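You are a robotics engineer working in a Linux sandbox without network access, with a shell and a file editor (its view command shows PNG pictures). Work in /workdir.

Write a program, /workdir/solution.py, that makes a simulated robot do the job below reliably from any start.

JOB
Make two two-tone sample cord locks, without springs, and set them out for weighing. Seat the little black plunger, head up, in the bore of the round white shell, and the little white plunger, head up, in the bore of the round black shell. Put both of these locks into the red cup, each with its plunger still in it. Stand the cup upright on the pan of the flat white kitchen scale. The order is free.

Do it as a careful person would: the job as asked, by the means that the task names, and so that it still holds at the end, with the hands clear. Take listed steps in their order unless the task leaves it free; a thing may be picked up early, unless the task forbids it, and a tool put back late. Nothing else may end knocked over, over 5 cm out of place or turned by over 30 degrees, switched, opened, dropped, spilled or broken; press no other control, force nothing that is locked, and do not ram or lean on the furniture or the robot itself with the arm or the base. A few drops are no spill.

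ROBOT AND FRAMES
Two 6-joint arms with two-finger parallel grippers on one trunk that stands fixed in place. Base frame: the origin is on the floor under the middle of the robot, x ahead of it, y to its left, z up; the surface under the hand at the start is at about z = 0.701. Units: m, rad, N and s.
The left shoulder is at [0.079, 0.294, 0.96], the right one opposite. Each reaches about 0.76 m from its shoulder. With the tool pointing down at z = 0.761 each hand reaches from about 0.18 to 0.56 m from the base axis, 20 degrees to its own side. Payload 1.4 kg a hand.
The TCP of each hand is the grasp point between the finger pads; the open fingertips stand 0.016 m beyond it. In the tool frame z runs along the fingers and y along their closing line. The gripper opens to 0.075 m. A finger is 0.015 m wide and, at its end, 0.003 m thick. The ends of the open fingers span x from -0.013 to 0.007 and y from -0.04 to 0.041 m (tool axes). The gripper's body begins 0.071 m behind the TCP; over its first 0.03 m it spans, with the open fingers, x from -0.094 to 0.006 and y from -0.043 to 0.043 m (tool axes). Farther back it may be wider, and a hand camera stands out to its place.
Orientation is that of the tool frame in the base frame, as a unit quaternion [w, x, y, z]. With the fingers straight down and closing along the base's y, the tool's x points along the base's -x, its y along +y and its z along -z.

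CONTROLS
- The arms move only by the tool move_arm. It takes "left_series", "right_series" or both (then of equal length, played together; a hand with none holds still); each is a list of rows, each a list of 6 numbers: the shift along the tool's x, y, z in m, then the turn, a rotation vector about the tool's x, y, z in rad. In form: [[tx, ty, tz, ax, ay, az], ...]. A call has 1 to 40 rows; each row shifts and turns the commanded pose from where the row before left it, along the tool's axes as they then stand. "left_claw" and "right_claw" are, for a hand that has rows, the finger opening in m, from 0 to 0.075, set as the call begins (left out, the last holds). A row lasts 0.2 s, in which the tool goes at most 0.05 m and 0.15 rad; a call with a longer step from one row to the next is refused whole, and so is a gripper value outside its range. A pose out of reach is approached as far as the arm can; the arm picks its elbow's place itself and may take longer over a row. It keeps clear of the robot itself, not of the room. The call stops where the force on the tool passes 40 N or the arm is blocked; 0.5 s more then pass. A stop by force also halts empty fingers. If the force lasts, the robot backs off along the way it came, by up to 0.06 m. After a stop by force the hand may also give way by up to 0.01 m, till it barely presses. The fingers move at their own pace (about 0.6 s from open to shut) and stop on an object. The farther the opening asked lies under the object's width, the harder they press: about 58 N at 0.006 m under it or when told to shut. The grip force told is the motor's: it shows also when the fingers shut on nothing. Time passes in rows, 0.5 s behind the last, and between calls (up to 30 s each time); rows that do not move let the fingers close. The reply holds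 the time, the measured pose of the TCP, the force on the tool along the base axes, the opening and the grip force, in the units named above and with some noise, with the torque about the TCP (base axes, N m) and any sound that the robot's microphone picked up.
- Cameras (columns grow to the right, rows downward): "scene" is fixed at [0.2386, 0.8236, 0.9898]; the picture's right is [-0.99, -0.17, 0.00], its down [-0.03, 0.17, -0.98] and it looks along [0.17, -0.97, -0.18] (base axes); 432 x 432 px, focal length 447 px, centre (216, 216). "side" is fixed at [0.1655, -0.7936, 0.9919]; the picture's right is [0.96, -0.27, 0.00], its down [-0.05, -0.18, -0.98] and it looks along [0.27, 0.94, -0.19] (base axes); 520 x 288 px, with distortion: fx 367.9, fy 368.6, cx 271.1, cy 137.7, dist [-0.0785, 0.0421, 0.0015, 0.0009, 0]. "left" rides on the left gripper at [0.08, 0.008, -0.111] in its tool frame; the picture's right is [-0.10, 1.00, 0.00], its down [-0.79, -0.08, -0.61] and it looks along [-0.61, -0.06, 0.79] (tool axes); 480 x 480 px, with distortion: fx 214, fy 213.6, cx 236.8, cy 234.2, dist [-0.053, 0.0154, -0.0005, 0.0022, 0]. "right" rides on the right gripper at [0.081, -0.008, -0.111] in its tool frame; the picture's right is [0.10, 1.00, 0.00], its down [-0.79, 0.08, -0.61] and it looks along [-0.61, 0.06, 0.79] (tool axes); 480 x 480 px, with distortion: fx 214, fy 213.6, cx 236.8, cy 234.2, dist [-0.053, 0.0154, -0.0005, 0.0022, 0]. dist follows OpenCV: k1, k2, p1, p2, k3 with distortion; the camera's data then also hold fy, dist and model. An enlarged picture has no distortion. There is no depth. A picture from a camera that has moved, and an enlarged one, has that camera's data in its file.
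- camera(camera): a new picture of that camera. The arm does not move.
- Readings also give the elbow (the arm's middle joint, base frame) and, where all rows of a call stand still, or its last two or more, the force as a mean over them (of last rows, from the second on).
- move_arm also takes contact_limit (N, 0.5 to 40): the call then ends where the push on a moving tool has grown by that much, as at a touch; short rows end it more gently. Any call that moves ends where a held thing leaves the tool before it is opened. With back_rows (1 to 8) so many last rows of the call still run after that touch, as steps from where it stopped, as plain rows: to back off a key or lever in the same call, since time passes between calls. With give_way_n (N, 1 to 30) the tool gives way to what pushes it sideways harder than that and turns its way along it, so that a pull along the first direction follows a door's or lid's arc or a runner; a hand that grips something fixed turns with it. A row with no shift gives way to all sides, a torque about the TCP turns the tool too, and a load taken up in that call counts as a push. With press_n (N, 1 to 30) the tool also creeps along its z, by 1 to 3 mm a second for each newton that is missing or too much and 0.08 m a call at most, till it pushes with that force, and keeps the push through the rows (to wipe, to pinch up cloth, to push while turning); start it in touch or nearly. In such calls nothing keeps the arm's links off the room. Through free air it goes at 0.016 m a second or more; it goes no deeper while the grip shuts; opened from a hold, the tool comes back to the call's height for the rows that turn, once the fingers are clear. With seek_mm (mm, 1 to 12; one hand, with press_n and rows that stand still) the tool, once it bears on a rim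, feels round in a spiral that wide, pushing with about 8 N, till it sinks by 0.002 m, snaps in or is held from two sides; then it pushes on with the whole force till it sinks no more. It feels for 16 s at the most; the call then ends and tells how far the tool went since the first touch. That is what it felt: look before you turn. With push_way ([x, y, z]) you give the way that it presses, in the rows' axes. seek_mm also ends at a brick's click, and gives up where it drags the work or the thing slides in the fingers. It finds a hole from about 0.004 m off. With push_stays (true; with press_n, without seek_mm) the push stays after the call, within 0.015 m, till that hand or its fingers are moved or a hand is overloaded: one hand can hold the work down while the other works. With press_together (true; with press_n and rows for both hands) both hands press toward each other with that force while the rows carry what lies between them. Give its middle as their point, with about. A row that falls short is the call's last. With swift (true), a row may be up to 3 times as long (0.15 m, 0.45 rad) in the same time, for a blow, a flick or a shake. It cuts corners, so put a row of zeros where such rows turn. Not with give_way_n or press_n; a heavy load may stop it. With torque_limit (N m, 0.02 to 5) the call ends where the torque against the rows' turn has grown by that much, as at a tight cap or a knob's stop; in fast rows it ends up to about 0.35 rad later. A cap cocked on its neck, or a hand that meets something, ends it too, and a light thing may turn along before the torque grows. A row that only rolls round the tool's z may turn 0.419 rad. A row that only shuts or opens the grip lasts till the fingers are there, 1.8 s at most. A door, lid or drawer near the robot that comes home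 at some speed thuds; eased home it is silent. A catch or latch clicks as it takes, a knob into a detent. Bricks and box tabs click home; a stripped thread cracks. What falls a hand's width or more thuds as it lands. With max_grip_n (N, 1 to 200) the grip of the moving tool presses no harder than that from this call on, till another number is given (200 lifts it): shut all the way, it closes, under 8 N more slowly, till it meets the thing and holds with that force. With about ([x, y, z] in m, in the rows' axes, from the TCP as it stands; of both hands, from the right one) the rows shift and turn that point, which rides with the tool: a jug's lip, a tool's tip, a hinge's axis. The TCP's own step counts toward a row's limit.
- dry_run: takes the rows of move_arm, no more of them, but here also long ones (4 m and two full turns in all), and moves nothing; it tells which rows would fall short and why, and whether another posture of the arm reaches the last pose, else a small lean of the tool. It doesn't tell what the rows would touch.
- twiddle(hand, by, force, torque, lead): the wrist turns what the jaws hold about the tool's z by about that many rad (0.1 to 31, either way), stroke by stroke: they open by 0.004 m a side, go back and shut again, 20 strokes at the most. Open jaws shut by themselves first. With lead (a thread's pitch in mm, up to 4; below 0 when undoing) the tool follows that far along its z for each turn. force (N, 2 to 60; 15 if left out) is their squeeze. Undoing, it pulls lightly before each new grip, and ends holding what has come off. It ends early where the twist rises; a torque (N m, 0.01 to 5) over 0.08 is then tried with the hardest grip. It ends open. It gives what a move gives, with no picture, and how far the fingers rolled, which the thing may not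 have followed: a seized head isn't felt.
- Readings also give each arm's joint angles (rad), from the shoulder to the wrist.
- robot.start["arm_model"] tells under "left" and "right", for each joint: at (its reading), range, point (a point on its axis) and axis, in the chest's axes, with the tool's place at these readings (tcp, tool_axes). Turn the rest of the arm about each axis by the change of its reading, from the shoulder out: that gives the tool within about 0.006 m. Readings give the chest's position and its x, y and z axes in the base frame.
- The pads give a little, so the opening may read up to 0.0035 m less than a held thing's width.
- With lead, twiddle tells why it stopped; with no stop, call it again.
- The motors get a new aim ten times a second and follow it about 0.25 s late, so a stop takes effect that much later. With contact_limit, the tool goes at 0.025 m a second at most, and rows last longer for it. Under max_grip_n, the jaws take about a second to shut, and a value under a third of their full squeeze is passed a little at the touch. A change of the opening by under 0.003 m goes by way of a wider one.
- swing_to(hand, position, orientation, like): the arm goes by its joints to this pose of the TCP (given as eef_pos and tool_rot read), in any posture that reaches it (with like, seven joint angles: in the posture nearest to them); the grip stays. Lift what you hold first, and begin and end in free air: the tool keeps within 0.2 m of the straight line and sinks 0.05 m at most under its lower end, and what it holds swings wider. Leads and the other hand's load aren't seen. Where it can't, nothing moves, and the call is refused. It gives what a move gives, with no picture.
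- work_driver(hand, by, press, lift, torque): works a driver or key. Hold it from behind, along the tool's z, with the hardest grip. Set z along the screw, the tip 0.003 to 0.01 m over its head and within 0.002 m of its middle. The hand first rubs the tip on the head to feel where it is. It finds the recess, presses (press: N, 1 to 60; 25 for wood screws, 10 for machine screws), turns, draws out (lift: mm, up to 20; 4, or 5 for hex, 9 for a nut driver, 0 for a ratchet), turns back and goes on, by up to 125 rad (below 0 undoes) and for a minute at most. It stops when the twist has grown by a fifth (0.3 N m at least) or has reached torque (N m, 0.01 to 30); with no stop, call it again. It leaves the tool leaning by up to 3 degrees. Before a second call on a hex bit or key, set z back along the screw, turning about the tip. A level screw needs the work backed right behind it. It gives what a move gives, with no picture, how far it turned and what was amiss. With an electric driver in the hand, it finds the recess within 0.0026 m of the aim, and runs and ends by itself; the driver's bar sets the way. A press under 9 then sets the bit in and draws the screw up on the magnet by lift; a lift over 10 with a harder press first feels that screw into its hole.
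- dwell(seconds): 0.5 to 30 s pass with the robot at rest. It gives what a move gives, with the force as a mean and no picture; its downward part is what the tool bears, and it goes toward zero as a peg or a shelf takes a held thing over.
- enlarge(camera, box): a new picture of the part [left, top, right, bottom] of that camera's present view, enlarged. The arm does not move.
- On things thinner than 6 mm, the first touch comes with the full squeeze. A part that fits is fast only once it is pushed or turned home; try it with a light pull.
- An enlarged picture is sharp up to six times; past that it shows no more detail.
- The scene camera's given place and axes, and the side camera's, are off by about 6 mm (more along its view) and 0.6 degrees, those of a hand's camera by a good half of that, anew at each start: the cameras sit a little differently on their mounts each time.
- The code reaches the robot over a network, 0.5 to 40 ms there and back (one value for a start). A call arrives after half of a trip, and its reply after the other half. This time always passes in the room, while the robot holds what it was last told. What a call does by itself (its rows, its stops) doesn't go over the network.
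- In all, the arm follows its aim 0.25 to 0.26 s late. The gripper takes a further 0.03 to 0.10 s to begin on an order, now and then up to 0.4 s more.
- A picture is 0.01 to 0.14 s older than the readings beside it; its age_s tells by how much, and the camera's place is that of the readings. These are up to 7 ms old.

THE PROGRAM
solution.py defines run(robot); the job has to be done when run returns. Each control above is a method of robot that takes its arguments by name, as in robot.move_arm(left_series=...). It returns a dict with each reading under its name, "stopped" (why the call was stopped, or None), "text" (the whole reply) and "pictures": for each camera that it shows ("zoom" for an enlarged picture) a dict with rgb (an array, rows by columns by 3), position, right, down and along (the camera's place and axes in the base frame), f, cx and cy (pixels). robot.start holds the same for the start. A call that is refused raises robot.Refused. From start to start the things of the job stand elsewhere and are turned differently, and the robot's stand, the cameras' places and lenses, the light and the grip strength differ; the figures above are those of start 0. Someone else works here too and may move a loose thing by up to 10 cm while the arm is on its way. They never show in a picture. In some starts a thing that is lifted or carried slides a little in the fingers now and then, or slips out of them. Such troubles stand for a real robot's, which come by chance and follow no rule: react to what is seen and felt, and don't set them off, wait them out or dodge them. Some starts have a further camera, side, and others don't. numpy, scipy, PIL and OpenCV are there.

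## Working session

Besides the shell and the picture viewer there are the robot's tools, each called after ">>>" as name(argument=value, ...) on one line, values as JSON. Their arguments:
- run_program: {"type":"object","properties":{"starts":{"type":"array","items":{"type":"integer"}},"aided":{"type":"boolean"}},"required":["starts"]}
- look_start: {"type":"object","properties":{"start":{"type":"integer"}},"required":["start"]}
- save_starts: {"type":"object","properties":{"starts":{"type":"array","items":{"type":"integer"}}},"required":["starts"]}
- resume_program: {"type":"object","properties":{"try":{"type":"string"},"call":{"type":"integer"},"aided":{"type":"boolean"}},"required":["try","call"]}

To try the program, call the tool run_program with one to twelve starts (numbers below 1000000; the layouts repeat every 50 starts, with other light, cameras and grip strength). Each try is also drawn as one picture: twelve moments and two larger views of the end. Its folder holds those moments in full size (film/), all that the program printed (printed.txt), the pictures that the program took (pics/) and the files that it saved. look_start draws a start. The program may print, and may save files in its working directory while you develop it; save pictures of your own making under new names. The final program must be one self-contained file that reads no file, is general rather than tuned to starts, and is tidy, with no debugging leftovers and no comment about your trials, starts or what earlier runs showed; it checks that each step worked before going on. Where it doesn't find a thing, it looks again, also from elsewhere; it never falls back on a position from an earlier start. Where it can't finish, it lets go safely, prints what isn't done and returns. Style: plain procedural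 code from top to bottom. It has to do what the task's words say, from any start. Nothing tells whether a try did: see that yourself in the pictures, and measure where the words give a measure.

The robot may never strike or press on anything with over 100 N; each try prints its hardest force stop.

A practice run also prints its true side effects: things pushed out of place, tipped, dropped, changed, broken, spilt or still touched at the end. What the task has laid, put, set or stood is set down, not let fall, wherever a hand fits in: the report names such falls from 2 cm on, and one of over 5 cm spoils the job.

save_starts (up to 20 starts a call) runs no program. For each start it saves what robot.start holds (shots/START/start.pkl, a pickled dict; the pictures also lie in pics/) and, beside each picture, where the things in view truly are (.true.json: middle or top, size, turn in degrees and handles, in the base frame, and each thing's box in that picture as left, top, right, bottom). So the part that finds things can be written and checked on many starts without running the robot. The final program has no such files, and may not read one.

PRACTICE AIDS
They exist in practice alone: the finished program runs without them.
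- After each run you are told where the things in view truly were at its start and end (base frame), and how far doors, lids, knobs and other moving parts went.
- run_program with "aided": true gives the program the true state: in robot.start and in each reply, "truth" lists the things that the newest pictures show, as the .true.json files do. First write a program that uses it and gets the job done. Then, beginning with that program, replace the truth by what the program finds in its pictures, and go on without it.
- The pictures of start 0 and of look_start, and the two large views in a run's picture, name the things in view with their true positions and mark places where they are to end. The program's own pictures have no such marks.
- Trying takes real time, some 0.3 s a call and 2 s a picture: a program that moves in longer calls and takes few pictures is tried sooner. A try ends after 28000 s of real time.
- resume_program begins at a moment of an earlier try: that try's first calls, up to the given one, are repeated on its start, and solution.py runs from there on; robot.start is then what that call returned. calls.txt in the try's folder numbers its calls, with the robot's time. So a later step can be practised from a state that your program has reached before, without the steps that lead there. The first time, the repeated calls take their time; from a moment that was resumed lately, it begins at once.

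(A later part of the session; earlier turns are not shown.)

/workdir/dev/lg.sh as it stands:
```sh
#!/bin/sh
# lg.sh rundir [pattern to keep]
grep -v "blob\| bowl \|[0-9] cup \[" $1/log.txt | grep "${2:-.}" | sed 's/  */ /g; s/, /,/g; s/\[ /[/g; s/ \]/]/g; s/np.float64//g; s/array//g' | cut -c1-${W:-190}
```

```bash
cd /workdir; W=150 dev/lg.sh runs/043_start6 | grep -v "  scale\| scale \|[0-9] miss " | head -36 | sed 's/re\[[^]]*\]\/[0-9]*//' | cut -c1-150 | tail -28;  W=170 dev/lg.sh runs/043_start8 | grep -A16 "SCALE" | grep -v " scale " | head -16 | sed 's/pl\[[^]]*\]\/[0-9]* //g; s/sh\[[^]]*\]\/[0-9]* \?//g'
```

```text
 68.4 #39 held [-0.21 0. 14.53] [0.22 0.08 14.21 0.72] 0.789
 68.4 #39 set down ('plunger','white') [0.34 0.01 0.71 -0.8 0.49 0.]
 73.5 #39 sank 13.097 [337.81 12. 709.55]
 75.2 #39 sank -0.050 [338.07 11.68 709.6]
 75.2 #39 TRUTH down pl[272,-10,709]/0 pl[354,16,709]/13 sh[411,72,709]/0  sh[353,225,709]/0
 77.9 #39 TRUTH set pl[272,-10,709]/0 pl[358,8,706]/89 sh[411,72,709]/0  sh[353,225,709]/0
 77.9 #39 SEAT black 0.794 left 0.100
 77.9 #39 over left ('shell','black') 0.090 0.674 [0.4 0.07 0.71 -1.2 0.1 0.]
 84.4 #41 over left ('shell','black') 0.040 0.741 [0.4 0.07 0.71 -1.2 0.1 0.]
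 87.0 #42 over left ('plunger','white') 0.040 0.000 [0.34 0.01 0.71 -0.8 0.1 0.]
 99.3 #49 grip 8.500
101.9 #49 TRUTH lifted pl[272,-10,709]/0 pl[358,8,729]/90 sh[411,72,709]/0  sh[353,225,709]/0
101.9 #50 held [-1.28 0. 14.37] [-0.55 0.01 12.36 1.06] 0.884
101.9 #50 over left ('shell','black') 0.040 0.920 [0.4 0.06 0.71 -1.21 0.1 0.]
105.3 #52 held [-0.55 0.01 12.36] [-0.25 0.08 11.89 0.27] 0.895
106.7 #54 bore miss [1.41 -0.92 0.04]
108.4 #55 bore miss [0.45 -0.32 -2.15]
108.4 #55 OVER 1 [0.5 -0.3 -2.2] T[-2 0 -16] t 74 0 d-45
110.3 #56 IN True [0.8 -0.3 2.2] T[-1 -0 -12] t 75 3 d-45
112.1 #57 IN True [0.2 -0.3 2.7] T[-1 -0 -12] t 75 3 d-45
114.0 #58 IN True [0.2 -0.2 2.8] T[-1 1 -12] t 75 3 d-45
115.9 #59 IN True [-0.2 -0.1 3.3] T[-1 -0 -12] t 76 3 d-45
117.7 #60 IN True [-0.1 -0. 3.3] T[-1 1 -12] t 76 3 d-45
119.6 #61 IN True [-0.3 0.1 3.5] T[-1 1 -12] t 76 4 d-45
121.8 #61 over left ('shell','black') 0.040 0.993 [0.4 0.07 0.71 -1.2 0.1 0.]
124.6 #63 held [-0.25 0.08 11.89] [-0.18 0.1 11.8 0.3] 0.868
126.0 #65 bore miss [1.19 0.72 -1.24]
127.5 #66 bore miss [0.23 0.89 -3.37]
295.6 #119 SCALE 1.336 left [0.63 0.13 0.77 -0.52 0.75 0.16]
310.2 #119 MOVE CUP [0.65 0.17 0.72] 1.430 left [0.46 0.15 0.75 -0.42 0.75 0.16] [0.64 0.14 0.77 -0.51 0.75 0.16]
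317.3 #120 cup [471.58 187.75 762.32] [0.7 -0.55 56.99] 0.843
318.4 #121 cup [472.45 187.18 760.49] [0.21 -0.22 57.] 0.867
320.0 #121 pinch miss [0.2 -0.7 1.1]
323.3 #121 pinched 4.900
323.3 #121 TRUTH pinched re[451,189,735]/1 
324.7 #121 TRUTH cup lifted re[451,188,781]/1 
324.7 #122 holds 1.000
326.9 #122 TRUTH cup over re[631,173,785]/2 
326.9 #123 holds 1.000
329.4 #123 sank 15.703 [653.98 174. 785.71]
331.1 #123 sank 6.848 [658.37 172.91 778.94]
332.8 #123 sank -0.345 [661.8 171.82 779.34]
332.8 #123 TRUTH cup down re[641,170,754]/4 
336.5 #123 TRUTH cup set re[604,172,752]/0 
```

```bash
cd /workdir/dev; wc -l src/*.py; cat mk.sh ed.py lg.sh
```

```text
  117 src/10_kin.py
   29 src/15_dbg.py
  153 src/20_move.py
  187 src/30_fit.py
  112 src/40_look.py
  167 src/50_scene.py
  137 src/55_measure.py
  145 src/60_plan.py
  143 src/65_search.py
  325 src/70_parts.py
  223 src/75_cup.py
   74 src/80_run.py
 1812 total
#!/bin/sh
# mk.sh experiment-files : builds solution.py from the sources and an experiment
cd /workdir && cat dev/src/[1-8]*.py "$@" > solution.py && python3 -c "import ast;ast.parse(open('solution.py').read())"
def sub(f,a,b,n=1):
    s=open('/workdir/dev/src/'+f).read()
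    assert s.count(a)>=1,(f,a)
    open('/workdir/dev/src/'+f,'w').write(s.replace(a,b) if n==0 else s.replace(a,b,n))
def rep(f,name,new):
    """replace top-level def name with new text (or delete)"""
    import re
    s=open('/workdir/dev/src/'+f).read()
    a=s.index('def '+name+'(');m=re.search(r'\n\n\n(?=\S)',s[a:]);b=a+m.start()+3 if m else len(s)
    open('/workdir/dev/src/'+f,'w').write(s[:a]+(new.strip('\n')+('\n\n\n' if m else '\n') if new else '')+s[b:])
#!/bin/sh
# lg.sh rundir [pattern to keep]
grep -v "blob\| bowl \|[0-9] cup \[" $1/log.txt | grep "${2:-.}" | sed 's/  */ /g; s/, /,/g; s/\[ /[/g; s/ \]/]/g; s/np.float64//g; s/array//g' | cut -c1-${W:-190}
```

```bash
cd /workdir/dev; cat src/10_kin.py src/15_dbg.py src/20_move.py
```

```text
import cv2
import numpy as np
from scipy import ndimage
from scipy.optimize import least_squares
from scipy.spatial.transform import Rotation

HANDS = ("left", "right")
JOINTS = [0, 1, 3, 4, 5, 6]  # the six joints that move, among the seven that are read
STIFFNESS = np.array([80.0, 80.0, 80.0, 10.0, 10.0, 10.0])  # of the joints' motors, N m / rad
UP = np.array([0.0, 0.0, 1.0])
TIP = 0.016  # the fingertips' place along the tool's z

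OTHER = {"black": "white", "white": "black"}
PARTS = [(kind, tone) for kind in ("shell", "plunger") for tone in OTHER]

TABLE = 0.701
CUP, CUP_HEIGHT = 0.0405, 0.065  # radius and height of the rim
BOWL, BOWL_HEIGHT = 0.1, 0.065
BOX_HEIGHT = 0.078
SCALE_LENGTH, SCALE_WIDTH, SCALE_HEIGHT = 0.22, 0.17, 0.018
BUTTON = np.array([-0.085, -0.057])  # the tare button, ahead of and left of the scale's middle


# ---------------------------------------------------------------- geometry

def unit(v):
    return v / np.linalg.norm(v)


def turn(rotvec):
    return cv2.Rodrigues(np.asarray(rotvec, float))[0]


def turn_vector(matrix):
    return Rotation.from_matrix(matrix).as_rotvec()


def wrap(angle):
    return (angle + np.pi) % (2 * np.pi) - np.pi


def heading(yaw):
    return np.array([np.cos(yaw), np.sin(yaw), 0.0])


def tool_axes(yaw, tilt=0.0, roll=0.0):
    """Fingers down, camera looking toward yaw; tilt leans the fingers that way, roll sideways."""
    return turn([0, 0, yaw]) @ turn([roll, 0, 0]) @ turn([0, -tilt, 0]) @ np.diag([-1.0, 1.0, -1.0])


# ---------------------------------------------------------------- kinematics

def make_arm(start, hand):
    model = start["arm_model"][hand]
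    chest = np.array(start["chest position"])
    axes = np.array(model["axis"])[JOINTS]
    at = np.array(model["at"])[JOINTS]
    return {
        "hand": hand,
        "at": at,
        "range": np.array(model["range"])[JOINTS],
        "points": np.array(model["point"])[JOINTS] + chest,
        "axes": axes / np.linalg.norm(axes, axis=1, keepdims=True),
        "tcp": np.array(model["tcp"]) + chest,
        "tool": Rotation.from_matrix(np.array(model["tool_axes"]).T).as_matrix(),
        "offset": np.zeros(6),  # how far the joints truly stand from where they are read
        "q": at.copy(),  # the joint angles
        "aim": at.copy(),  # where the motors are believed to aim
        "band": np.array([3.8, 13.5, 5.0, 4.5, 5.0, 4.5]) * 1e-3,  # lag of a sliding joint
        "opening": start[hand + "_opening"],
        "held": None,  # what the hand holds: its name, and its middle and axis in the tool's frame
        "measured": False,
        "parked": False,
    }


def forward(arm, q):
    """The TCP's place and axes, and the Jacobian, at joint angles q."""
    rot, shift, points, axes = np.eye(3), np.zeros(3), [], []
    for point, axis, angle in zip(arm["points"], arm["axes"], q - arm["at"]):
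        points.append(rot @ point + shift)
        axes.append(rot @ axis)
        step = turn(axis * angle)
        shift = shift + rot @ (point - step @ point)
        rot = rot @ step
    place = rot @ arm["tcp"] + shift
    axes = np.array(axes)
    return place, rot @ arm["tool"], np.vstack([np.cross(axes, place - np.array(points)).T, axes.T])


def inverse(arm, place, axes, seed=None, margin=0.03):
    """Joint angles for a pose of the TCP, or None if it is out of reach."""
    if seed is None:
        away = place - arm["points"][0]
        bearing = np.arctan2(away[1], away[0])
        sign = arm["axes"][0][2]
        twist = wrap(np.arctan2(axes[1, 1], axes[0, 1]) - np.pi / 2 - bearing)
        seed = np.array([sign * bearing, 0.7, 1.6, 0.6, 1.57, -sign * twist])
    q = np.array(seed, float)
    for _ in range(30):
        p, rot, jacobian = forward(arm, q)
        error = np.r_[place - p, cv2.Rodrigues(axes @ rot.T)[0].ravel()]
        if np.abs(error).max() < 2e-5:
            low, high = arm["range"].T + arm["offset"]
            return q if np.all(q > low + margin) and np.all(q < high - margin) and q[2] > 0.55 else None
        step = np.linalg.solve(jacobian.T @ jacobian + 1e-5 * np.eye(6), jacobian.T @ error)
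        q += step * min(1.0, 0.4 / np.abs(step).max())
    return None


def read_joints(arm, reply):
    """The joint angles, refined by the finer reading of the TCP."""
    read = np.array(reply[arm["hand"] + "_joint angles"])[JOINTS]
    place, _, jacobian = forward(arm, read)
    system = np.vstack([jacobian[:3] / 1.2e-4, np.eye(6) / 3e-4])
    target = np.r_[(np.array(reply[arm["hand"] + "_eef_pos"]) - place) / 1.2e-4, np.zeros(6)]
    return read + np.linalg.lstsq(system, target, rcond=None)[0] + arm["offset"]
import pickle, time
np.set_printoptions(linewidth=200,suppress=True,precision=2)
TRACE=[]
def trace(kind,picture,curves):
    at,_=outline_in_picture(picture,curves)
    at=at[in_sight(picture,at)]
    if TRACE and TRACE[-1]['picture']['rgb'] is picture['rgb']: TRACE[-1]['at']=np.vstack([TRACE[-1]['at'],at]);TRACE[-1]['kind']+=' '+kind
    else: TRACE.append(dict(kind=kind,picture={k:v for k,v in picture.items() if k not in("field","channels")},at=at))
def dump():
    pickle.dump(TRACE,open('trace.pkl','wb'))
def log(job,*a):
    print('%5.1f #%d'%(job['reply']['clock'],len(TRACE)-1),*[('%.3f'%x if isinstance(x,float) else x) for x in a],file=open('log.txt','a'))
def truth(job,arm,label=''):
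    if 'truth' not in job['robot'].start: return
    T=order(job,'camera',camera=arm['hand'])['truth']
    log(job,'  TRUTH',label,*['%s%s/%s'%(t['name'].split()[-1][:2],np.round(np.array(t['centre'])*1000).astype(int).tolist(),t['tilt']) for t in T if t['name'] in('cord lock plunger','cord lock shell','red cup for rejects')])
JOB=[None];CAP=520
def log_reply(job,reply):
    JOB[0]=job
    if job['reply']['clock']>CAP: raise TimeoutError('CAP')
    if reply.get("stopped") or "out of reach" in reply["text"]: log(job, "  STOP", reply["stopped"], [l[-90:] for l in reply["text"].split("\n") if "reach" in l])
    h=[l for l in reply['text'].split('\n') if 'heard' in l]
    if h: log(job,'  '+h[0])
def rel(job,arm,yaw):
    if 'truth' not in job['robot'].start: return ''
    T=order(job,'camera',camera=arm['hand'])['truth'];P=held_place(arm) if arm['held'] else stance(arm)[:3]
    f=lambda n:min((t for t in T if t['name']==n),key=lambda t:np.linalg.norm(t['centre']-P),default=dict(centre=[0,0,0],tilt=-1,yaw=0))
    a,b=f('cord lock plunger'),f('cord lock shell');d=1000*(np.array(a['centre'])-b['centre'])@tool_axes(yaw)
    return 'T[%.0f %.0f %.0f] t %d %d d%d'%(*d,a['tilt'],b['tilt'],(a.get('yaw',0)-b.get('yaw',0)+180)%360-180)


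# ---------------------------------------------------------------- moving

def pose(arm):
    return forward(arm, arm["q"])[:2]


def stance_of(place, axes):
    """The fingertips' place and the tool's yaw, tilt and roll, as six numbers."""
    yaw, roll, pitch = Rotation.from_matrix(axes @ np.diag([-1.0, 1.0, -1.0])).as_euler("ZXY")
    return np.r_[place + TIP * axes[:, 2], yaw, -pitch, roll]


def stance(arm):
    return stance_of(*pose(arm))


def stance_pose(target):
    axes = tool_axes(*target[3:])
    return target[:3] - TIP * axes[:, 2], axes


def shifted(target, shift):
    return target + np.r_[shift, 0, 0, 0]


def rows_between(arm, aims):
    """Rows that take the commanded pose through these sets of joint angles."""
    rows, (place, axes, _) = [], forward(arm, aims[0] - arm["offset"])
    for aim in aims[1:]:
        next_place, next_axes, _ = forward(arm, aim - arm["offset"])
        row = np.r_[axes.T @ (next_place - place), turn_vector(axes.T @ next_axes)]
        parts = int(np.ceil(max(np.linalg.norm(row[:3]) / 0.047, np.linalg.norm(row[3:]) / 0.145, 1e-9)))
        for part in range(parts):
            shift = turn(row[3:] * part / parts).T @ row[:3]
            rows.append([float(x) for x in np.r_[shift, row[3:]] / parts])
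        place, axes = next_place, next_axes
    return rows


def order(job, control, **arguments):
    """Calls one of the robot's controls, and notes whether a latch was heard to snap."""
    reply = getattr(job["robot"], control)(**arguments)
    job["snapped"] |= any("heard" in line and "snap" in line for line in reply["text"].splitlines())
    log_reply(job, reply)
    return reply


def take_readings(job, arm, reply):
    job["reply"] = reply
    arm.update(q=read_joints(arm, reply), opening=reply[arm["hand"] + "_opening"], parked=False)


def play(job, arm, aims, claw=None, free=True, **options):
    """Sends the motors through these aims. In free air, a joint that slid tells where its aim really is."""
    hand, before = arm["hand"], arm["q"]
    rows = rows_between(arm, [arm["aim"]] + list(aims))
    if claw is not None:
        options[hand + "_claw"] = float(claw)
    for first in range(0, len(rows), 40):
        reply = order(job, "move_arm", **{hand + "_series": rows[first:first + 40]}, **options)
        if reply["stopped"]:
            break
    take_readings(job, arm, reply)
    q, band = arm["q"], arm["band"]
    last = aims[-1] - (aims[-2] if len(aims) > 1 else arm["aim"])
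    way = np.sign(np.where(np.abs(last) > 2 * band, last, q - before))
    slid = np.abs(q - before) > 0.0035
    short = "out of reach" in reply["text"]
    if reply["stopped"] or short:
        arm["aim"] = q.copy()
    elif free:
        arm["aim"] = np.where(slid, q + way * band, np.clip(aims[-1], q - band, q + band))
    else:
        arm["aim"] = aims[-1]
    return not reply["stopped"] and not short


def follow(job, arm, path, **options):
    """Takes the joints along a path, leading each by its lag so that it ends where it should."""
    aims, last, lead = [], arm["q"], np.zeros(6)
    for q in path:
        step = q - last
        lead = np.where(np.abs(step) > 0.0012, np.sign(step) * arm["band"], lead)
        aims.append(q + lead)
        last = q
    return play(job, arm, aims, **options)


def glide(arm, targets, stride=0.03):
    """Joint angles along straight ways from stance to stance, or None if out of reach."""
    path, q, last = [], arm["q"], stance(arm)
    for target in targets:
        step = target - last
        count = int(np.ceil(max(np.linalg.norm(step[:3]) / stride, np.linalg.norm(step[3:]) / 0.11, 1e-9)))
        for share in np.arange(1, count + 1) / count:
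            q = inverse(arm, *stance_pose(last + share * step), q, 0.0)
            if q is None:
                return None
            path.append(q)
        last = target
    return path


def go(job, arm, *targets, stride=0.03, **options):
    path = glide(arm, targets, stride)
    return path is not None and follow(job, arm, path, **options)


def sweep(arm, start, end):
    """Joint angles along the straight way in joint space."""
    (p0, r0, _), (p1, r1, _) = forward(arm, start), forward(arm, end)
    count = max(np.linalg.norm(p1 - p0) / 0.035, np.linalg.norm(turn_vector(r0.T @ r1)) / 0.11, np.abs(end - start).max() / 0.15)
    count = int(np.ceil(count + 1e-9))
    return [start + (end - start) * step / count for step in range(1, count + 1)]


def stand_still(job, arm, rows, **options):
    """Rows without a step, for the fingers to move or for the arm's own pressing and seeking."""
    take_readings(job, arm, order(job, "move_arm", **{arm["hand"] + "_series": [[0.0] * 6] * rows}, **options))


def bear_down(job, arm, up, force):
    """Leans straight down on what the tool touches, which the soft wrist would not do by itself."""
    lean = forward(arm, arm["q"])[2][:3].T @ (-force * up) / STIFFNESS
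    lean += np.clip(lean, -arm["band"], arm["band"])
    play(job, arm, [arm["q"] + share * lean for share in (0.2, 0.4, 0.6, 0.8, 1.0, 1.0, 1.0)], free=False)


def let_off(job, arm):
    """Takes the push off what the tool touches."""
    play(job, arm, [(arm["aim"] + arm["q"]) / 2, arm["q"]], free=False)


def press_down(job, arm, up, force, rows, **options):
    """Creeps down until the tool bears on something."""
    stand_still(job, arm, rows, press_n=force, push_way=[float(x) for x in -up @ pose(arm)[1]], **options)
    arm["aim"] = np.clip(arm["aim"], arm["q"] - arm["band"], arm["q"] + arm["band"])


def open_fingers(job, arm, opening):
    stand_still(job, arm, 4, **{arm["hand"] + "_claw": opening})
    arm["held"] = None


def shut_fingers(job, arm, force):
    """Shuts the fingers until they press, and tells how far apart they stay."""
    for _ in range(3):
        stand_still(job, arm, 6, max_grip_n=force, **{arm["hand"] + "_claw": 0.0})
        if job["reply"][arm["hand"] + "_grip_force"] > 0.6 * force:
            break
    return arm["opening"]
```

```bash
cd /workdir/dev; cat src/30_fit.py src/40_look.py src/55_measure.py
```

```text
# ---------------------------------------------------------------- fitting parts in enlarged pictures
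# Places and directions in this section are in the camera's own frame.

BALL = 0.0095  # a shell is a ball of this radius,
BALL_BELOW, BALL_ABOVE = 0.0082, 0.0076  # cut off so far below and above its middle,
BORE = 0.0054  # with a bore of this radius
PEG, PEG_HEIGHT = 0.00477, 0.0152  # a plunger's radius and height,
HEAD, SKIRT_AT, HEAD_AT = 0.00492, 0.0026, 0.0141  # its head's radius, and the heights of its two widest edges
SEATED = 0.0088  # how far from the shell's middle the head's edge of a seated plunger lies


def camera_axes(picture):
    axes = np.column_stack([picture["right"], picture["down"], picture["along"]])
    u, _, vt = np.linalg.svd(axes)
    return u @ vt


def pixels(picture, points):
    return points[..., :2] / points[..., 2:] * picture["f"] + [picture["cx"], picture["cy"]]


def ray(picture, pixel):
    return np.array([(pixel[0] - picture["cx"]) / picture["f"], (pixel[1] - picture["cy"]) / picture["f"], 1.0])


def edge_channels(picture):
    """Brightness and warmth of colour, scaled so that their edges count alike."""
    if "channels" not in picture:
        red, green, blue = np.moveaxis(picture["rgb"].astype(np.float32), -1, 0)
        grey = 0.3 * red + 0.5 * green + 0.2 * blue
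        warmth = 3.0 * (0.5 * (red + green) - blue * np.median((red + green + 1) / (2 * blue + 1)))
        picture["channels"] = np.dstack([cv2.GaussianBlur(grey, (0, 0), 0.8), cv2.GaussianBlur(warmth, (0, 0), 1.3)])
    return picture["channels"]


def ring(middle, axis, radius, angles, toward):
    """Points and tangents of a circle; angle 0 lies on the side of the direction toward."""
    first = unit(toward - axis * (toward @ axis))
    second = np.cross(axis, first)
    cos, sin = np.cos(angles)[:, None], np.sin(angles)[:, None]
    return middle + radius * (cos * first + sin * second), cos * second - sin * first


def shell_outline(middle, axis, bore=False):
    """The curves that a shell shows: its limb and, if asked, the edge of its bore."""
    view, distance = unit(middle), np.linalg.norm(middle)
    limb_middle = middle - view * BALL ** 2 / distance
    limb_radius = BALL * np.sqrt(1 - (BALL / distance) ** 2)
    circle = np.linspace(0, 2 * np.pi, 150, endpoint=False)
    curves = [ring(limb_middle, view, limb_radius, circle, np.array([0.0, 1.0, 0.0]))]
    if bore:
        curves.append(ring(middle + BALL_ABOVE * axis, axis, BORE, circle[::2], -view))
    return curves


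def plunger_outline(middle, axis):
    """The curves that a plunger shows: the near edge of its skirt, its sides and the far edge of its head."""
    foot = middle - PEG_HEIGHT / 2 * axis
    if foot @ axis > 0:
        skirt_way = foot
    else:
        skirt_way = -foot
    limit = np.arccos(min(0.9, 1.3 * PEG / np.linalg.norm(np.cross(foot, axis))))
    curves = [ring(foot + SKIRT_AT * axis, axis, PEG, np.linspace(-limit, limit, 40), skirt_way),
              ring(foot + HEAD_AT * axis, axis, HEAD, np.linspace(limit, 2 * np.pi - limit, 50), skirt_way)]
    heights = np.linspace(SKIRT_AT, HEAD_AT - 0.002, 12)[:, None]
    for flank in ring(foot, axis, PEG, np.array([-limit, limit]), -foot)[0]:
        curves.append((flank + heights * axis, np.tile(axis, (len(heights), 1))))
    return curves


def leaned(axis, angles):
    """An axis turned by two small angles."""
    first = unit(np.cross(axis, [1.0, 0.0, 0.0]))
    return unit(axis + angles[0] * first + angles[1] * np.cross(axis, first))


def outline_in_picture(picture, curves):
    points, tangents = (np.vstack(part) for part in zip(*curves))
    at = pixels(picture, points)
    along = pixels(picture, points + 1e-4 * tangents) - at
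    along /= np.linalg.norm(along, axis=1, keepdims=True) + 1e-12
    return at, along[:, ::-1] * [1, -1]


def edge_offsets(channels, at, normals, reach):
    """How far along each normal the nearest clear edge lies, and how strong it is."""
    steps = np.arange(-reach - 1, reach + 1.01, 0.5)
    profile = 0
    for slide in (-2.0, -1.0, 0.0, 1.0, 2.0):
        spots = (at + slide * normals[:, ::-1] * [1, -1])[:, None] + steps[:, None] * normals[:, None]
        spots = spots.astype(np.float32)
        profile = profile + cv2.remap(channels, spots[..., 0], spots[..., 1], cv2.INTER_CUBIC, borderMode=cv2.BORDER_REPLICATE) / 5
    slope = np.linalg.norm(profile[:, 2:] - profile[:, :-2], axis=2)
    slope *= ((profile[:, 1:-1, 0] + 5) / (profile[..., 0].mean(axis=1, keepdims=True) + 5)) ** 2.5  # dark things look shrunk
    steps = steps[1:-1]
    peaks = (slope[:, 1:-1] >= slope[:, :-2]) & (slope[:, 1:-1] > slope[:, 2:])
    score = peaks * np.sqrt(slope[:, 1:-1]) * np.exp(-0.5 * (steps[1:-1] / (0.8 * reach)) ** 2)
    best, rows = score.argmax(axis=1) + 1, np.arange(len(at))
    before, top, after = slope[rows, best - 1], slope[rows, best], slope[rows, best + 1]
    offsets = steps[best] + 0.25 * np.clip((after - before) / np.maximum(2 * top - before - after, 1e-6), -1, 1)
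    return offsets, np.where(score.max(axis=1) > 0, top, 0.0)


def in_sight(picture, at):
    """Which of these pixels lie in the picture and aren't hidden."""
    across, down = np.clip(np.round(at).astype(int), 0, 479).T
    return np.all((at > 3) & (at < 476), axis=1) & picture["open"][down, across]


def fit_outline(picture, outline, start, spread, reaches=(6, 4, 3, 2, 2)):
    """Moves an outline's parameters onto the edges. Returns them and how well it fits, from 0 to 1."""
    values, spread = np.array(start, float), np.array(spread, float)
    for reach in reaches:
        at, normals = outline_in_picture(picture, outline(values))
        offsets, strength = edge_offsets(edge_channels(picture), at, normals, reach)
        seen = in_sight(picture, at)
        trust = seen * np.clip((strength - 1.0) / 4.0, 0, 1)
        slopes = np.column_stack([((outline_in_picture(picture, outline(values + step))[0] - at) * normals).sum(axis=1) / step.sum()
                                  for step in np.diag(spread * 1e-3)])
        change = np.zeros(len(values))
        for width in np.geomspace(reach, 0.25 * reach, 6):
            miss = offsets - slopes @ change
            weight = trust / (1 + (miss / width) ** 2) ** 2
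            normal = slopes.T @ (weight[:, None] * slopes) + np.diag(0.5 / spread ** 2)
            change = np.linalg.solve(normal, slopes.T @ (weight * offsets) + 0.5 * (start - values) / spread ** 2)
        values = values + change
    share = (trust * (np.abs(miss) < 0.8)).sum() / max(seen.sum(), 0.3 * len(seen))
    return values, (share + agreement(picture, outline(values))) / 2


def edge_field(dx, dy, seen, clear, blur):
    """Edges as doubled directions; those that are stronger than clear count little more for it."""
    scale = seen / ((dx ** 2 + dy ** 2).sum(axis=2) + clear ** 2)
    return [cv2.GaussianBlur(np.float32(part.sum(axis=2) * scale), (0, 0), blur) for part in (dx ** 2 - dy ** 2, 2 * dx * dy)]


def doubled(normals):
    return normals[..., 0] ** 2 - normals[..., 1] ** 2, 2 * normals[..., 0] * normals[..., 1]


def picture_field(picture):
    if "field" not in picture:
        dy, dx = np.gradient(cv2.GaussianBlur(edge_channels(picture), (0, 0), 1.2), axis=(0, 1))
        picture["field"] = np.dstack(edge_field(dx, dy, picture["open"], 2.0, 1.3))
    return picture["field"]


def agreement(picture, curves):
    """How well the picture's edges run along an outline, from 0 to 1."""
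    at, normals = outline_in_picture(picture, curves)
    seen = in_sight(picture, at)
    across, down = np.round(at[seen]).astype(int).T
    return (picture_field(picture)[down, across] * np.column_stack(doubled(normals[seen]))).sum() / max(seen.sum(), 0.3 * len(seen))


def best_shifts(picture, curves, reach, count):
    """The shifts in the picture, up to reach, at which an outline lies best on edges."""
    at, normals = outline_in_picture(picture, curves)
    field = picture_field(picture)
    total = np.zeros((2 * reach + 1, 2 * reach + 1), np.float32)
    for (u, v), (nx, ny) in list(zip(np.round(at).astype(int), normals))[::2]:
        left, top = max(u - reach, 0), max(v - reach, 0)
        patch = field[top:max(v + reach + 1, 0), left:max(u + reach + 1, 0)] @ np.float32([nx * nx - ny * ny, 2 * nx * ny])
        total[top - v + reach:, left - u + reach:][:patch.shape[0], :patch.shape[1]] += patch
    shifts = []
    for _ in range(count):
        v, u = np.unravel_index(total.argmax(), total.shape)
        shifts.append(np.array([u - reach, v - reach], float))
        total[max(v - 6, 0):v + 7, max(u - 6, 0):u + 7] = -np.inf
    return shifts


def find_outline(picture, shape, guess, reach, sizes=(1.0, 0.955, 1.045, 0.91, 1.09)):
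    """Finds a shape, a function of its place, within reach (m) of a guess. Returns the place and the share that fits."""
    best = (guess, 0.0)
    spread = [0.01, 0.01, 0.01 if len(sizes) > 1 else 0.0001]
    for size in sizes:
        place = guess * size
        for shift in best_shifts(picture, shape(place), int(reach * picture["f"] / place[2]), 2):
            start = ray(picture, pixels(picture, place) + shift) * place[2]
            best = max(best, fit_outline(picture, shape, start, spread), key=lambda found: found[1])
        if best[1] > 0.75:
            break
    return best


# ---------------------------------------------------------------- looking with a hand's camera

FINGER = np.array([[0.006, 0.0, TIP], [0.006, 0.003, TIP], [-0.006, 0.0, TIP], [-0.006, 0.003, TIP],
                   [0.007, 0.0, -0.01], [0.007, 0.007, -0.01], [-0.027, 0.0, -0.01], [-0.027, 0.007, -0.01],
                   [0.007, 0.0, -0.044], [0.007, 0.02, -0.044], [-0.07, 0.0, -0.044], [-0.07, 0.02, -0.044]])


def mount_camera(arm, picture):
    """Notes the lens of the hand's camera and how it sits on the tool."""
    place, axes = pose(arm)
    arm["lens"] = picture
    arm["eye"] = axes.T @ (picture["position"] - place)
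    arm["eye_axes"] = axes.T @ camera_axes(picture)


def camera_pose(arm, q=None):
    place, axes, _ = forward(arm, arm["q"] if q is None else q)
    return place + axes @ arm["eye"], axes @ arm["eye_axes"]


def tool_to_camera(arm, points):
    return (points - arm["eye"]) @ arm["eye_axes"]


def lens_matrix(picture):
    return np.array([[picture["f"], 0, picture["cx"]], [0, picture.get("fy", picture["f"]), picture["cy"]], [0, 0, 1]])


def lens_pixels(picture, points):
    """Where points in the camera's frame show in a whole picture."""
    flat = np.asarray(points, float).reshape(-1, 1, 3)
    return cv2.projectPoints(flat, np.zeros(3), np.zeros(3), lens_matrix(picture), picture.get("dist"))[0][:, 0]


def enlarged(job, arm, box):
    picture = order(job, "enlarge", camera=arm["hand"], box=box)["pictures"]["zoom"]
    picture["eye"], picture["axes"] = camera_pose(arm)
    picture["open"] = ~finger_cover(arm, picture)
    return picture


def close_up(job, arm, point, size=80):
    """An enlarged picture round a point in the camera's frame."""
    left, top = np.clip(np.round(lens_pixels(arm["lens"], point)[0] - size / 2), 0, 480 - size)
    return enlarged(job, arm, [int(left), int(top), int(left) + size, int(top) + size])


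def wide_view(job, arm):
    picture = hide_held(arm, enlarged(job, arm, [0, 0, 480, 480]))
    picture["open"][295:] = False  # the gripper's body
    picture["open"] = ndimage.binary_erosion(picture["open"], iterations=3 if arm["measured"] else 9)
    return picture


def in_camera(picture, place):
    return (place - picture["eye"]) @ picture["axes"]


def in_room(picture, point):
    return picture["eye"] + picture["axes"] @ point


def hull_mask(picture, at, margin=4):
    mask = np.zeros(picture["rgb"].shape[:2], np.uint8)
    cv2.fillConvexPoly(mask, cv2.convexHull(np.round(at).astype(np.int32)), 1)
    return cv2.dilate(mask, np.ones((2 * margin + 1,) * 2, np.uint8)) > 0


def hide_held(arm, picture):
    """Marks what lies behind a held part as hidden."""
    if arm["held"] and arm["held"]["name"] in PARTS:
        shape = plunger_outline if arm["held"]["name"][0] == "plunger" else shell_outline
        curves = shape(tool_to_camera(arm, arm["held"]["middle"]), arm["held"]["axis"] @ arm["eye_axes"])
        picture["open"] &= ~hull_mask(picture, outline_in_picture(picture, curves)[0])
    return picture


def finger_cover(arm, picture):
    """The pixels that lie behind the fingers."""
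    corners = FINGER + [0, arm["opening"] / 2, 0]
    return np.any([hull_mask(picture, pixels(picture, tool_to_camera(arm, corners * [1, side, 1]))) for side in (-1, 1)], axis=0)


def find_fingertips(arm, picture):
    """How far the fingertips' front corners are from where they should be, in the camera's frame, or None."""
    expected = tool_to_camera(arm, np.array([[0.006, side * (arm["opening"] / 2 + 0.0016), TIP] for side in (-1, 1)]))
    across = unit(np.diff(pixels(picture, expected), axis=0)[0])
    down = np.array([-across[1], across[0]])
    grey = cv2.GaussianBlur(picture["rgb"].astype(np.float32).mean(axis=2), (0, 0), 0.8)
    rays = []
    for corner in pixels(picture, expected):
        rows, columns = np.mgrid[:grey.shape[0], :grey.shape[1]]
        along = (columns - corner[0]) * down[0] + (rows - corner[1]) * down[1]
        aside = (columns - corner[0]) * across[0] + (rows - corner[1]) * across[1]
        window = (np.abs(aside) < 85) & (along > -90) & (along < 130)
        dark, bright = np.percentile(grey[window], [5, 70])
        labels, count = ndimage.label(window & (grey < (dark + bright) / 2))
        if count == 0 or bright < 1.8 * dark:
            return None
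        finger = labels == 1 + np.argmax(ndimage.sum(along > 110, labels, np.arange(1, count + 1)))
        end = np.sort(along[finger])[min(25, finger.sum() - 1)]
        stub = finger & (along > end + 4) & (along < end + 14)
        if abs(end) > 80 or not 180 < stub.sum() < 420:
            return None
        rays.append(ray(picture, corner + end * down + aside[stub].mean() * across))
    scale = np.linalg.norm(expected[1] - expected[0]) / np.linalg.norm(rays[1] - rays[0])
    middle = (rays[0] + rays[1]) / 2 * scale
    return middle - expected.mean(axis=0)




# ---------------------------------------------------------------- measuring things from near by

def samples(picture, at):
    """Brightness at those of these pixels that are in sight."""
    at = at[in_sight(picture, at)]
    return ndimage.map_coordinates(edge_channels(picture)[..., 0], at.T[::-1], order=1) if len(at) else np.zeros(1)


def tone_of(picture, part):
    """Whether a part is black or white, against the ground round it."""
    middle, axis = in_camera(picture, part["place"]), part["up"] @ picture["axes"]
    ground = np.median(samples(picture, pixels(picture, ring(middle, unit(middle), 0.016, np.arange(0, 6.28, 0.1), axis)[0])))
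    radius, reach = (0.8 * BALL, 2.2) if part["kind"] == "shell" else (0.003, np.pi)
    own = np.percentile(samples(picture, pixels(picture, ring(middle, unit(middle), radius, np.linspace(-reach, reach, 40), -axis)[0])), 65)
    part["ratio"] = own / ground  # DBG
    return "black" if own < 0.5 * ground else "white"


def measure_shell(picture, guess, up, reach, bare):
    """A shell near a guess: its middle and, of a bare one, its axis."""
    axis = up @ picture["axes"]
    middle, share = find_outline(picture, lambda place: shell_outline(place, axis), in_camera(picture, guess), reach)
    if share < 0.55:
        trace("no shell %.2f" % share, picture, shell_outline(middle, axis))
        return None
    if bare:
        outline = lambda v: shell_outline(v[:3], leaned(axis, v[3:]), True)
        values, share = fit_outline(picture, outline, np.r_[middle, 0, 0], [0.01] * 3 + [0.07] * 2)
        middle, axis = values[:3], leaned(axis, values[3:])
    trace("shell %.2f" % share, picture, shell_outline(middle, axis, bare))
    return {"kind": "shell", "place": in_room(picture, middle), "up": picture["axes"] @ axis, "share": share}


def measure_plunger(picture, guess, up, reach):
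    """A plunger near a guess: its middle and its axis."""
    axis = up @ picture["axes"]
    middle, _ = find_outline(picture, lambda place: plunger_outline(place, axis), in_camera(picture, guess), reach)
    outline = lambda v: plunger_outline(v[:3], leaned(axis, v[3:]))
    values, share = fit_outline(picture, outline, np.r_[middle, 0, 0], [0.01] * 3 + [0.07] * 2)
    trace("plunger %.2f" % share, picture, outline(values))
    if share < 0.6:
        return None
    return {"kind": "plunger", "place": in_room(picture, values[:3]), "up": picture["axes"] @ leaned(axis, values[3:]), "share": share}


def colourless(picture, middle):
    """Whether the thing at this place is black, grey or white."""
    at = pixels(picture, ring(middle, unit(middle), 0.003, np.arange(0, 6.28, 0.2), UP)[0])
    across, down = np.clip(np.round(at).astype(int), 0, 479).T
    _, warmth, redness = np.median(shades(np.log(picture["rgb"][down, across] + 8.0)), axis=1)
    return abs(warmth) < 0.27 and abs(redness) < 0.2


def look_at(job, arm, place):
    eye, axes = camera_pose(arm)
    return hide_held(arm, close_up(job, arm, (place - eye) @ axes))


def examine(job, arm, place):
    """Takes a close look at a blob, and tells which part it is."""
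    picture = look_at(job, arm, place)
    part = measure_shell(picture, place, UP, 0.007, False) or measure_plunger(picture, place, UP, 0.005)
    if part is None or abs(part["place"][2] - place[2]) > 0.025 or not colourless(picture, in_camera(picture, part["place"])):
        return None
    return part | {"tone": tone_of(picture, part), "near": arm["hand"] if np.linalg.norm(part["place"] - picture["eye"]) < 0.28 else None}


def look_again(job, arm, part, reach=0.006):
    """Measures a part anew where it was just seen."""
    picture = look_at(job, arm, part["place"])
    if part["kind"] == "shell":
        found = measure_shell(picture, part["place"], part["up"], reach, job["stages"][part["tone"]] == "apart")
    else:
        found = measure_plunger(picture, part["place"], part["up"], reach)
    part.update(found or {})
    return found is not None


def measure_held(job, arm):
    """Measures anew where a held part sits between the fingers and, of a plunger, how it leans."""
    held = arm["held"]
    picture = close_up(job, arm, tool_to_camera(arm, held["middle"]))
    shape = plunger_outline if held["name"][0] == "plunger" else shell_outline
    axis = lambda lean: turn([0, lean, 0]) @ held["axis"]
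    outline = lambda v: shape(tool_to_camera(arm, v[:3]), axis(v[3]) @ arm["eye_axes"])
    guess, fits = tool_to_camera(arm, held["middle"]), []
    for shift in [np.zeros(2)] + best_shifts(picture, outline(np.r_[held["middle"], 0.0]), 40, 3):
        start = arm["eye"] + arm["eye_axes"] @ ray(picture, pixels(picture, guess) + shift) * guess[2]
        fits.append(fit_outline(picture, outline, np.r_[start, 0.0], [0.001, 0.001, 0.001, 0.07], (5, 4, 3, 2, 2)))
    values, share = max(fits, key=lambda fit: fit[1] - 20 * np.linalg.norm(fit[0][:3] - held["middle"]))
    trace("held %.2f" % share, picture, outline(values))
    log(job, "  held", held["middle"] * 1000, values * [1000, 1000, 1000, 57], share)
    if share > 0.55:
        held.update(middle=values[:3], axis=axis(values[3]))
    return share > 0.55


def measure_cup(job, arm, guess):
    """The middle of the cup's rim and its axis, or None."""
    eye, axes = camera_pose(arm)
    middle, axis = (guess - eye) @ axes, UP @ axes
    size = int(np.clip(3.2 * CUP * arm["lens"]["f"] * np.linalg.norm(middle) / middle[2] ** 2, 80, 400))
    picture = hide_held(arm, close_up(job, arm, middle, size))
    rim = lambda place, axis: [ring(place, axis, CUP, np.linspace(0, 2 * np.pi, 200, endpoint=False), -place)]
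    middle, _ = find_outline(picture, lambda place: rim(place, axis), middle, 0.012, (1.0, 0.96, 1.04, 0.92, 1.08))
    outline = lambda v: rim(v[:3], leaned(axis, v[3:]))
    values, share = fit_outline(picture, outline, np.r_[middle, 0, 0], [0.01] * 3 + [0.05] * 2, (14, 10, 6, 4, 3, 2))
    trace("cup %.2f" % share, picture, outline(values))
    return {"place": in_room(picture, values[:3]), "up": axes @ leaned(axis, values[3:]), "share": share} if share > 0.35 else None


def shells_in_cup(picture, floor, up):
    """The tones of the shells that show on the cup's floor, and whether something else lies there."""
    cell = 0.0005
    offsets = cell * np.stack(np.mgrid[-70:71, -70:71], axis=-1)
    first = unit(np.cross(up, [1.0, 0.0, 0.0]))
    at = pixels(picture, in_camera(picture, floor + offsets @ [first, np.cross(up, first)])).astype(np.float32)
    red, green, _ = np.moveaxis(cv2.remap(cv2.blur(picture["rgb"], (3, 3)), at[..., 0], at[..., 1], cv2.INTER_LINEAR) + 3.0, -1, 0)
    distance = np.linalg.norm(offsets, axis=2)
    middle = distance < 0.024
    ground_red, ground_green = np.median(red[middle]), np.median(green[middle])
    masks = {"white": (green > 1.3 * ground_green) & (red < 1.5 * green),
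             "black": (red < 0.4 * ground_red) | ((red < 0.8 * ground_red) & (red < 1.4 * green))}
    rest = (masks["white"] | masks["black"]) & (distance < 0.028)
    band = np.float32((distance > 0.0058) & (distance < 0.008))[50:91, 50:91]
    tones = []
    for tone, mask in masks.items():
        score = cv2.filter2D(np.float32(mask), -1, band / band.sum()) * (distance < 0.027)
        spot = np.unravel_index(score.argmax(), score.shape)
        log(JOB[0], "  in cup", tone, float(score[spot]), offsets[spot] * 1000)
        if score[spot] > 0.55:
            tones.append(tone)
            rest &= np.linalg.norm(offsets - offsets[spot], axis=2) > 0.0125
    log(JOB[0], "  rest", rest.sum() * cell ** 2 * 1e6)
    return tones, rest.sum() * cell ** 2 > 6e-5
```

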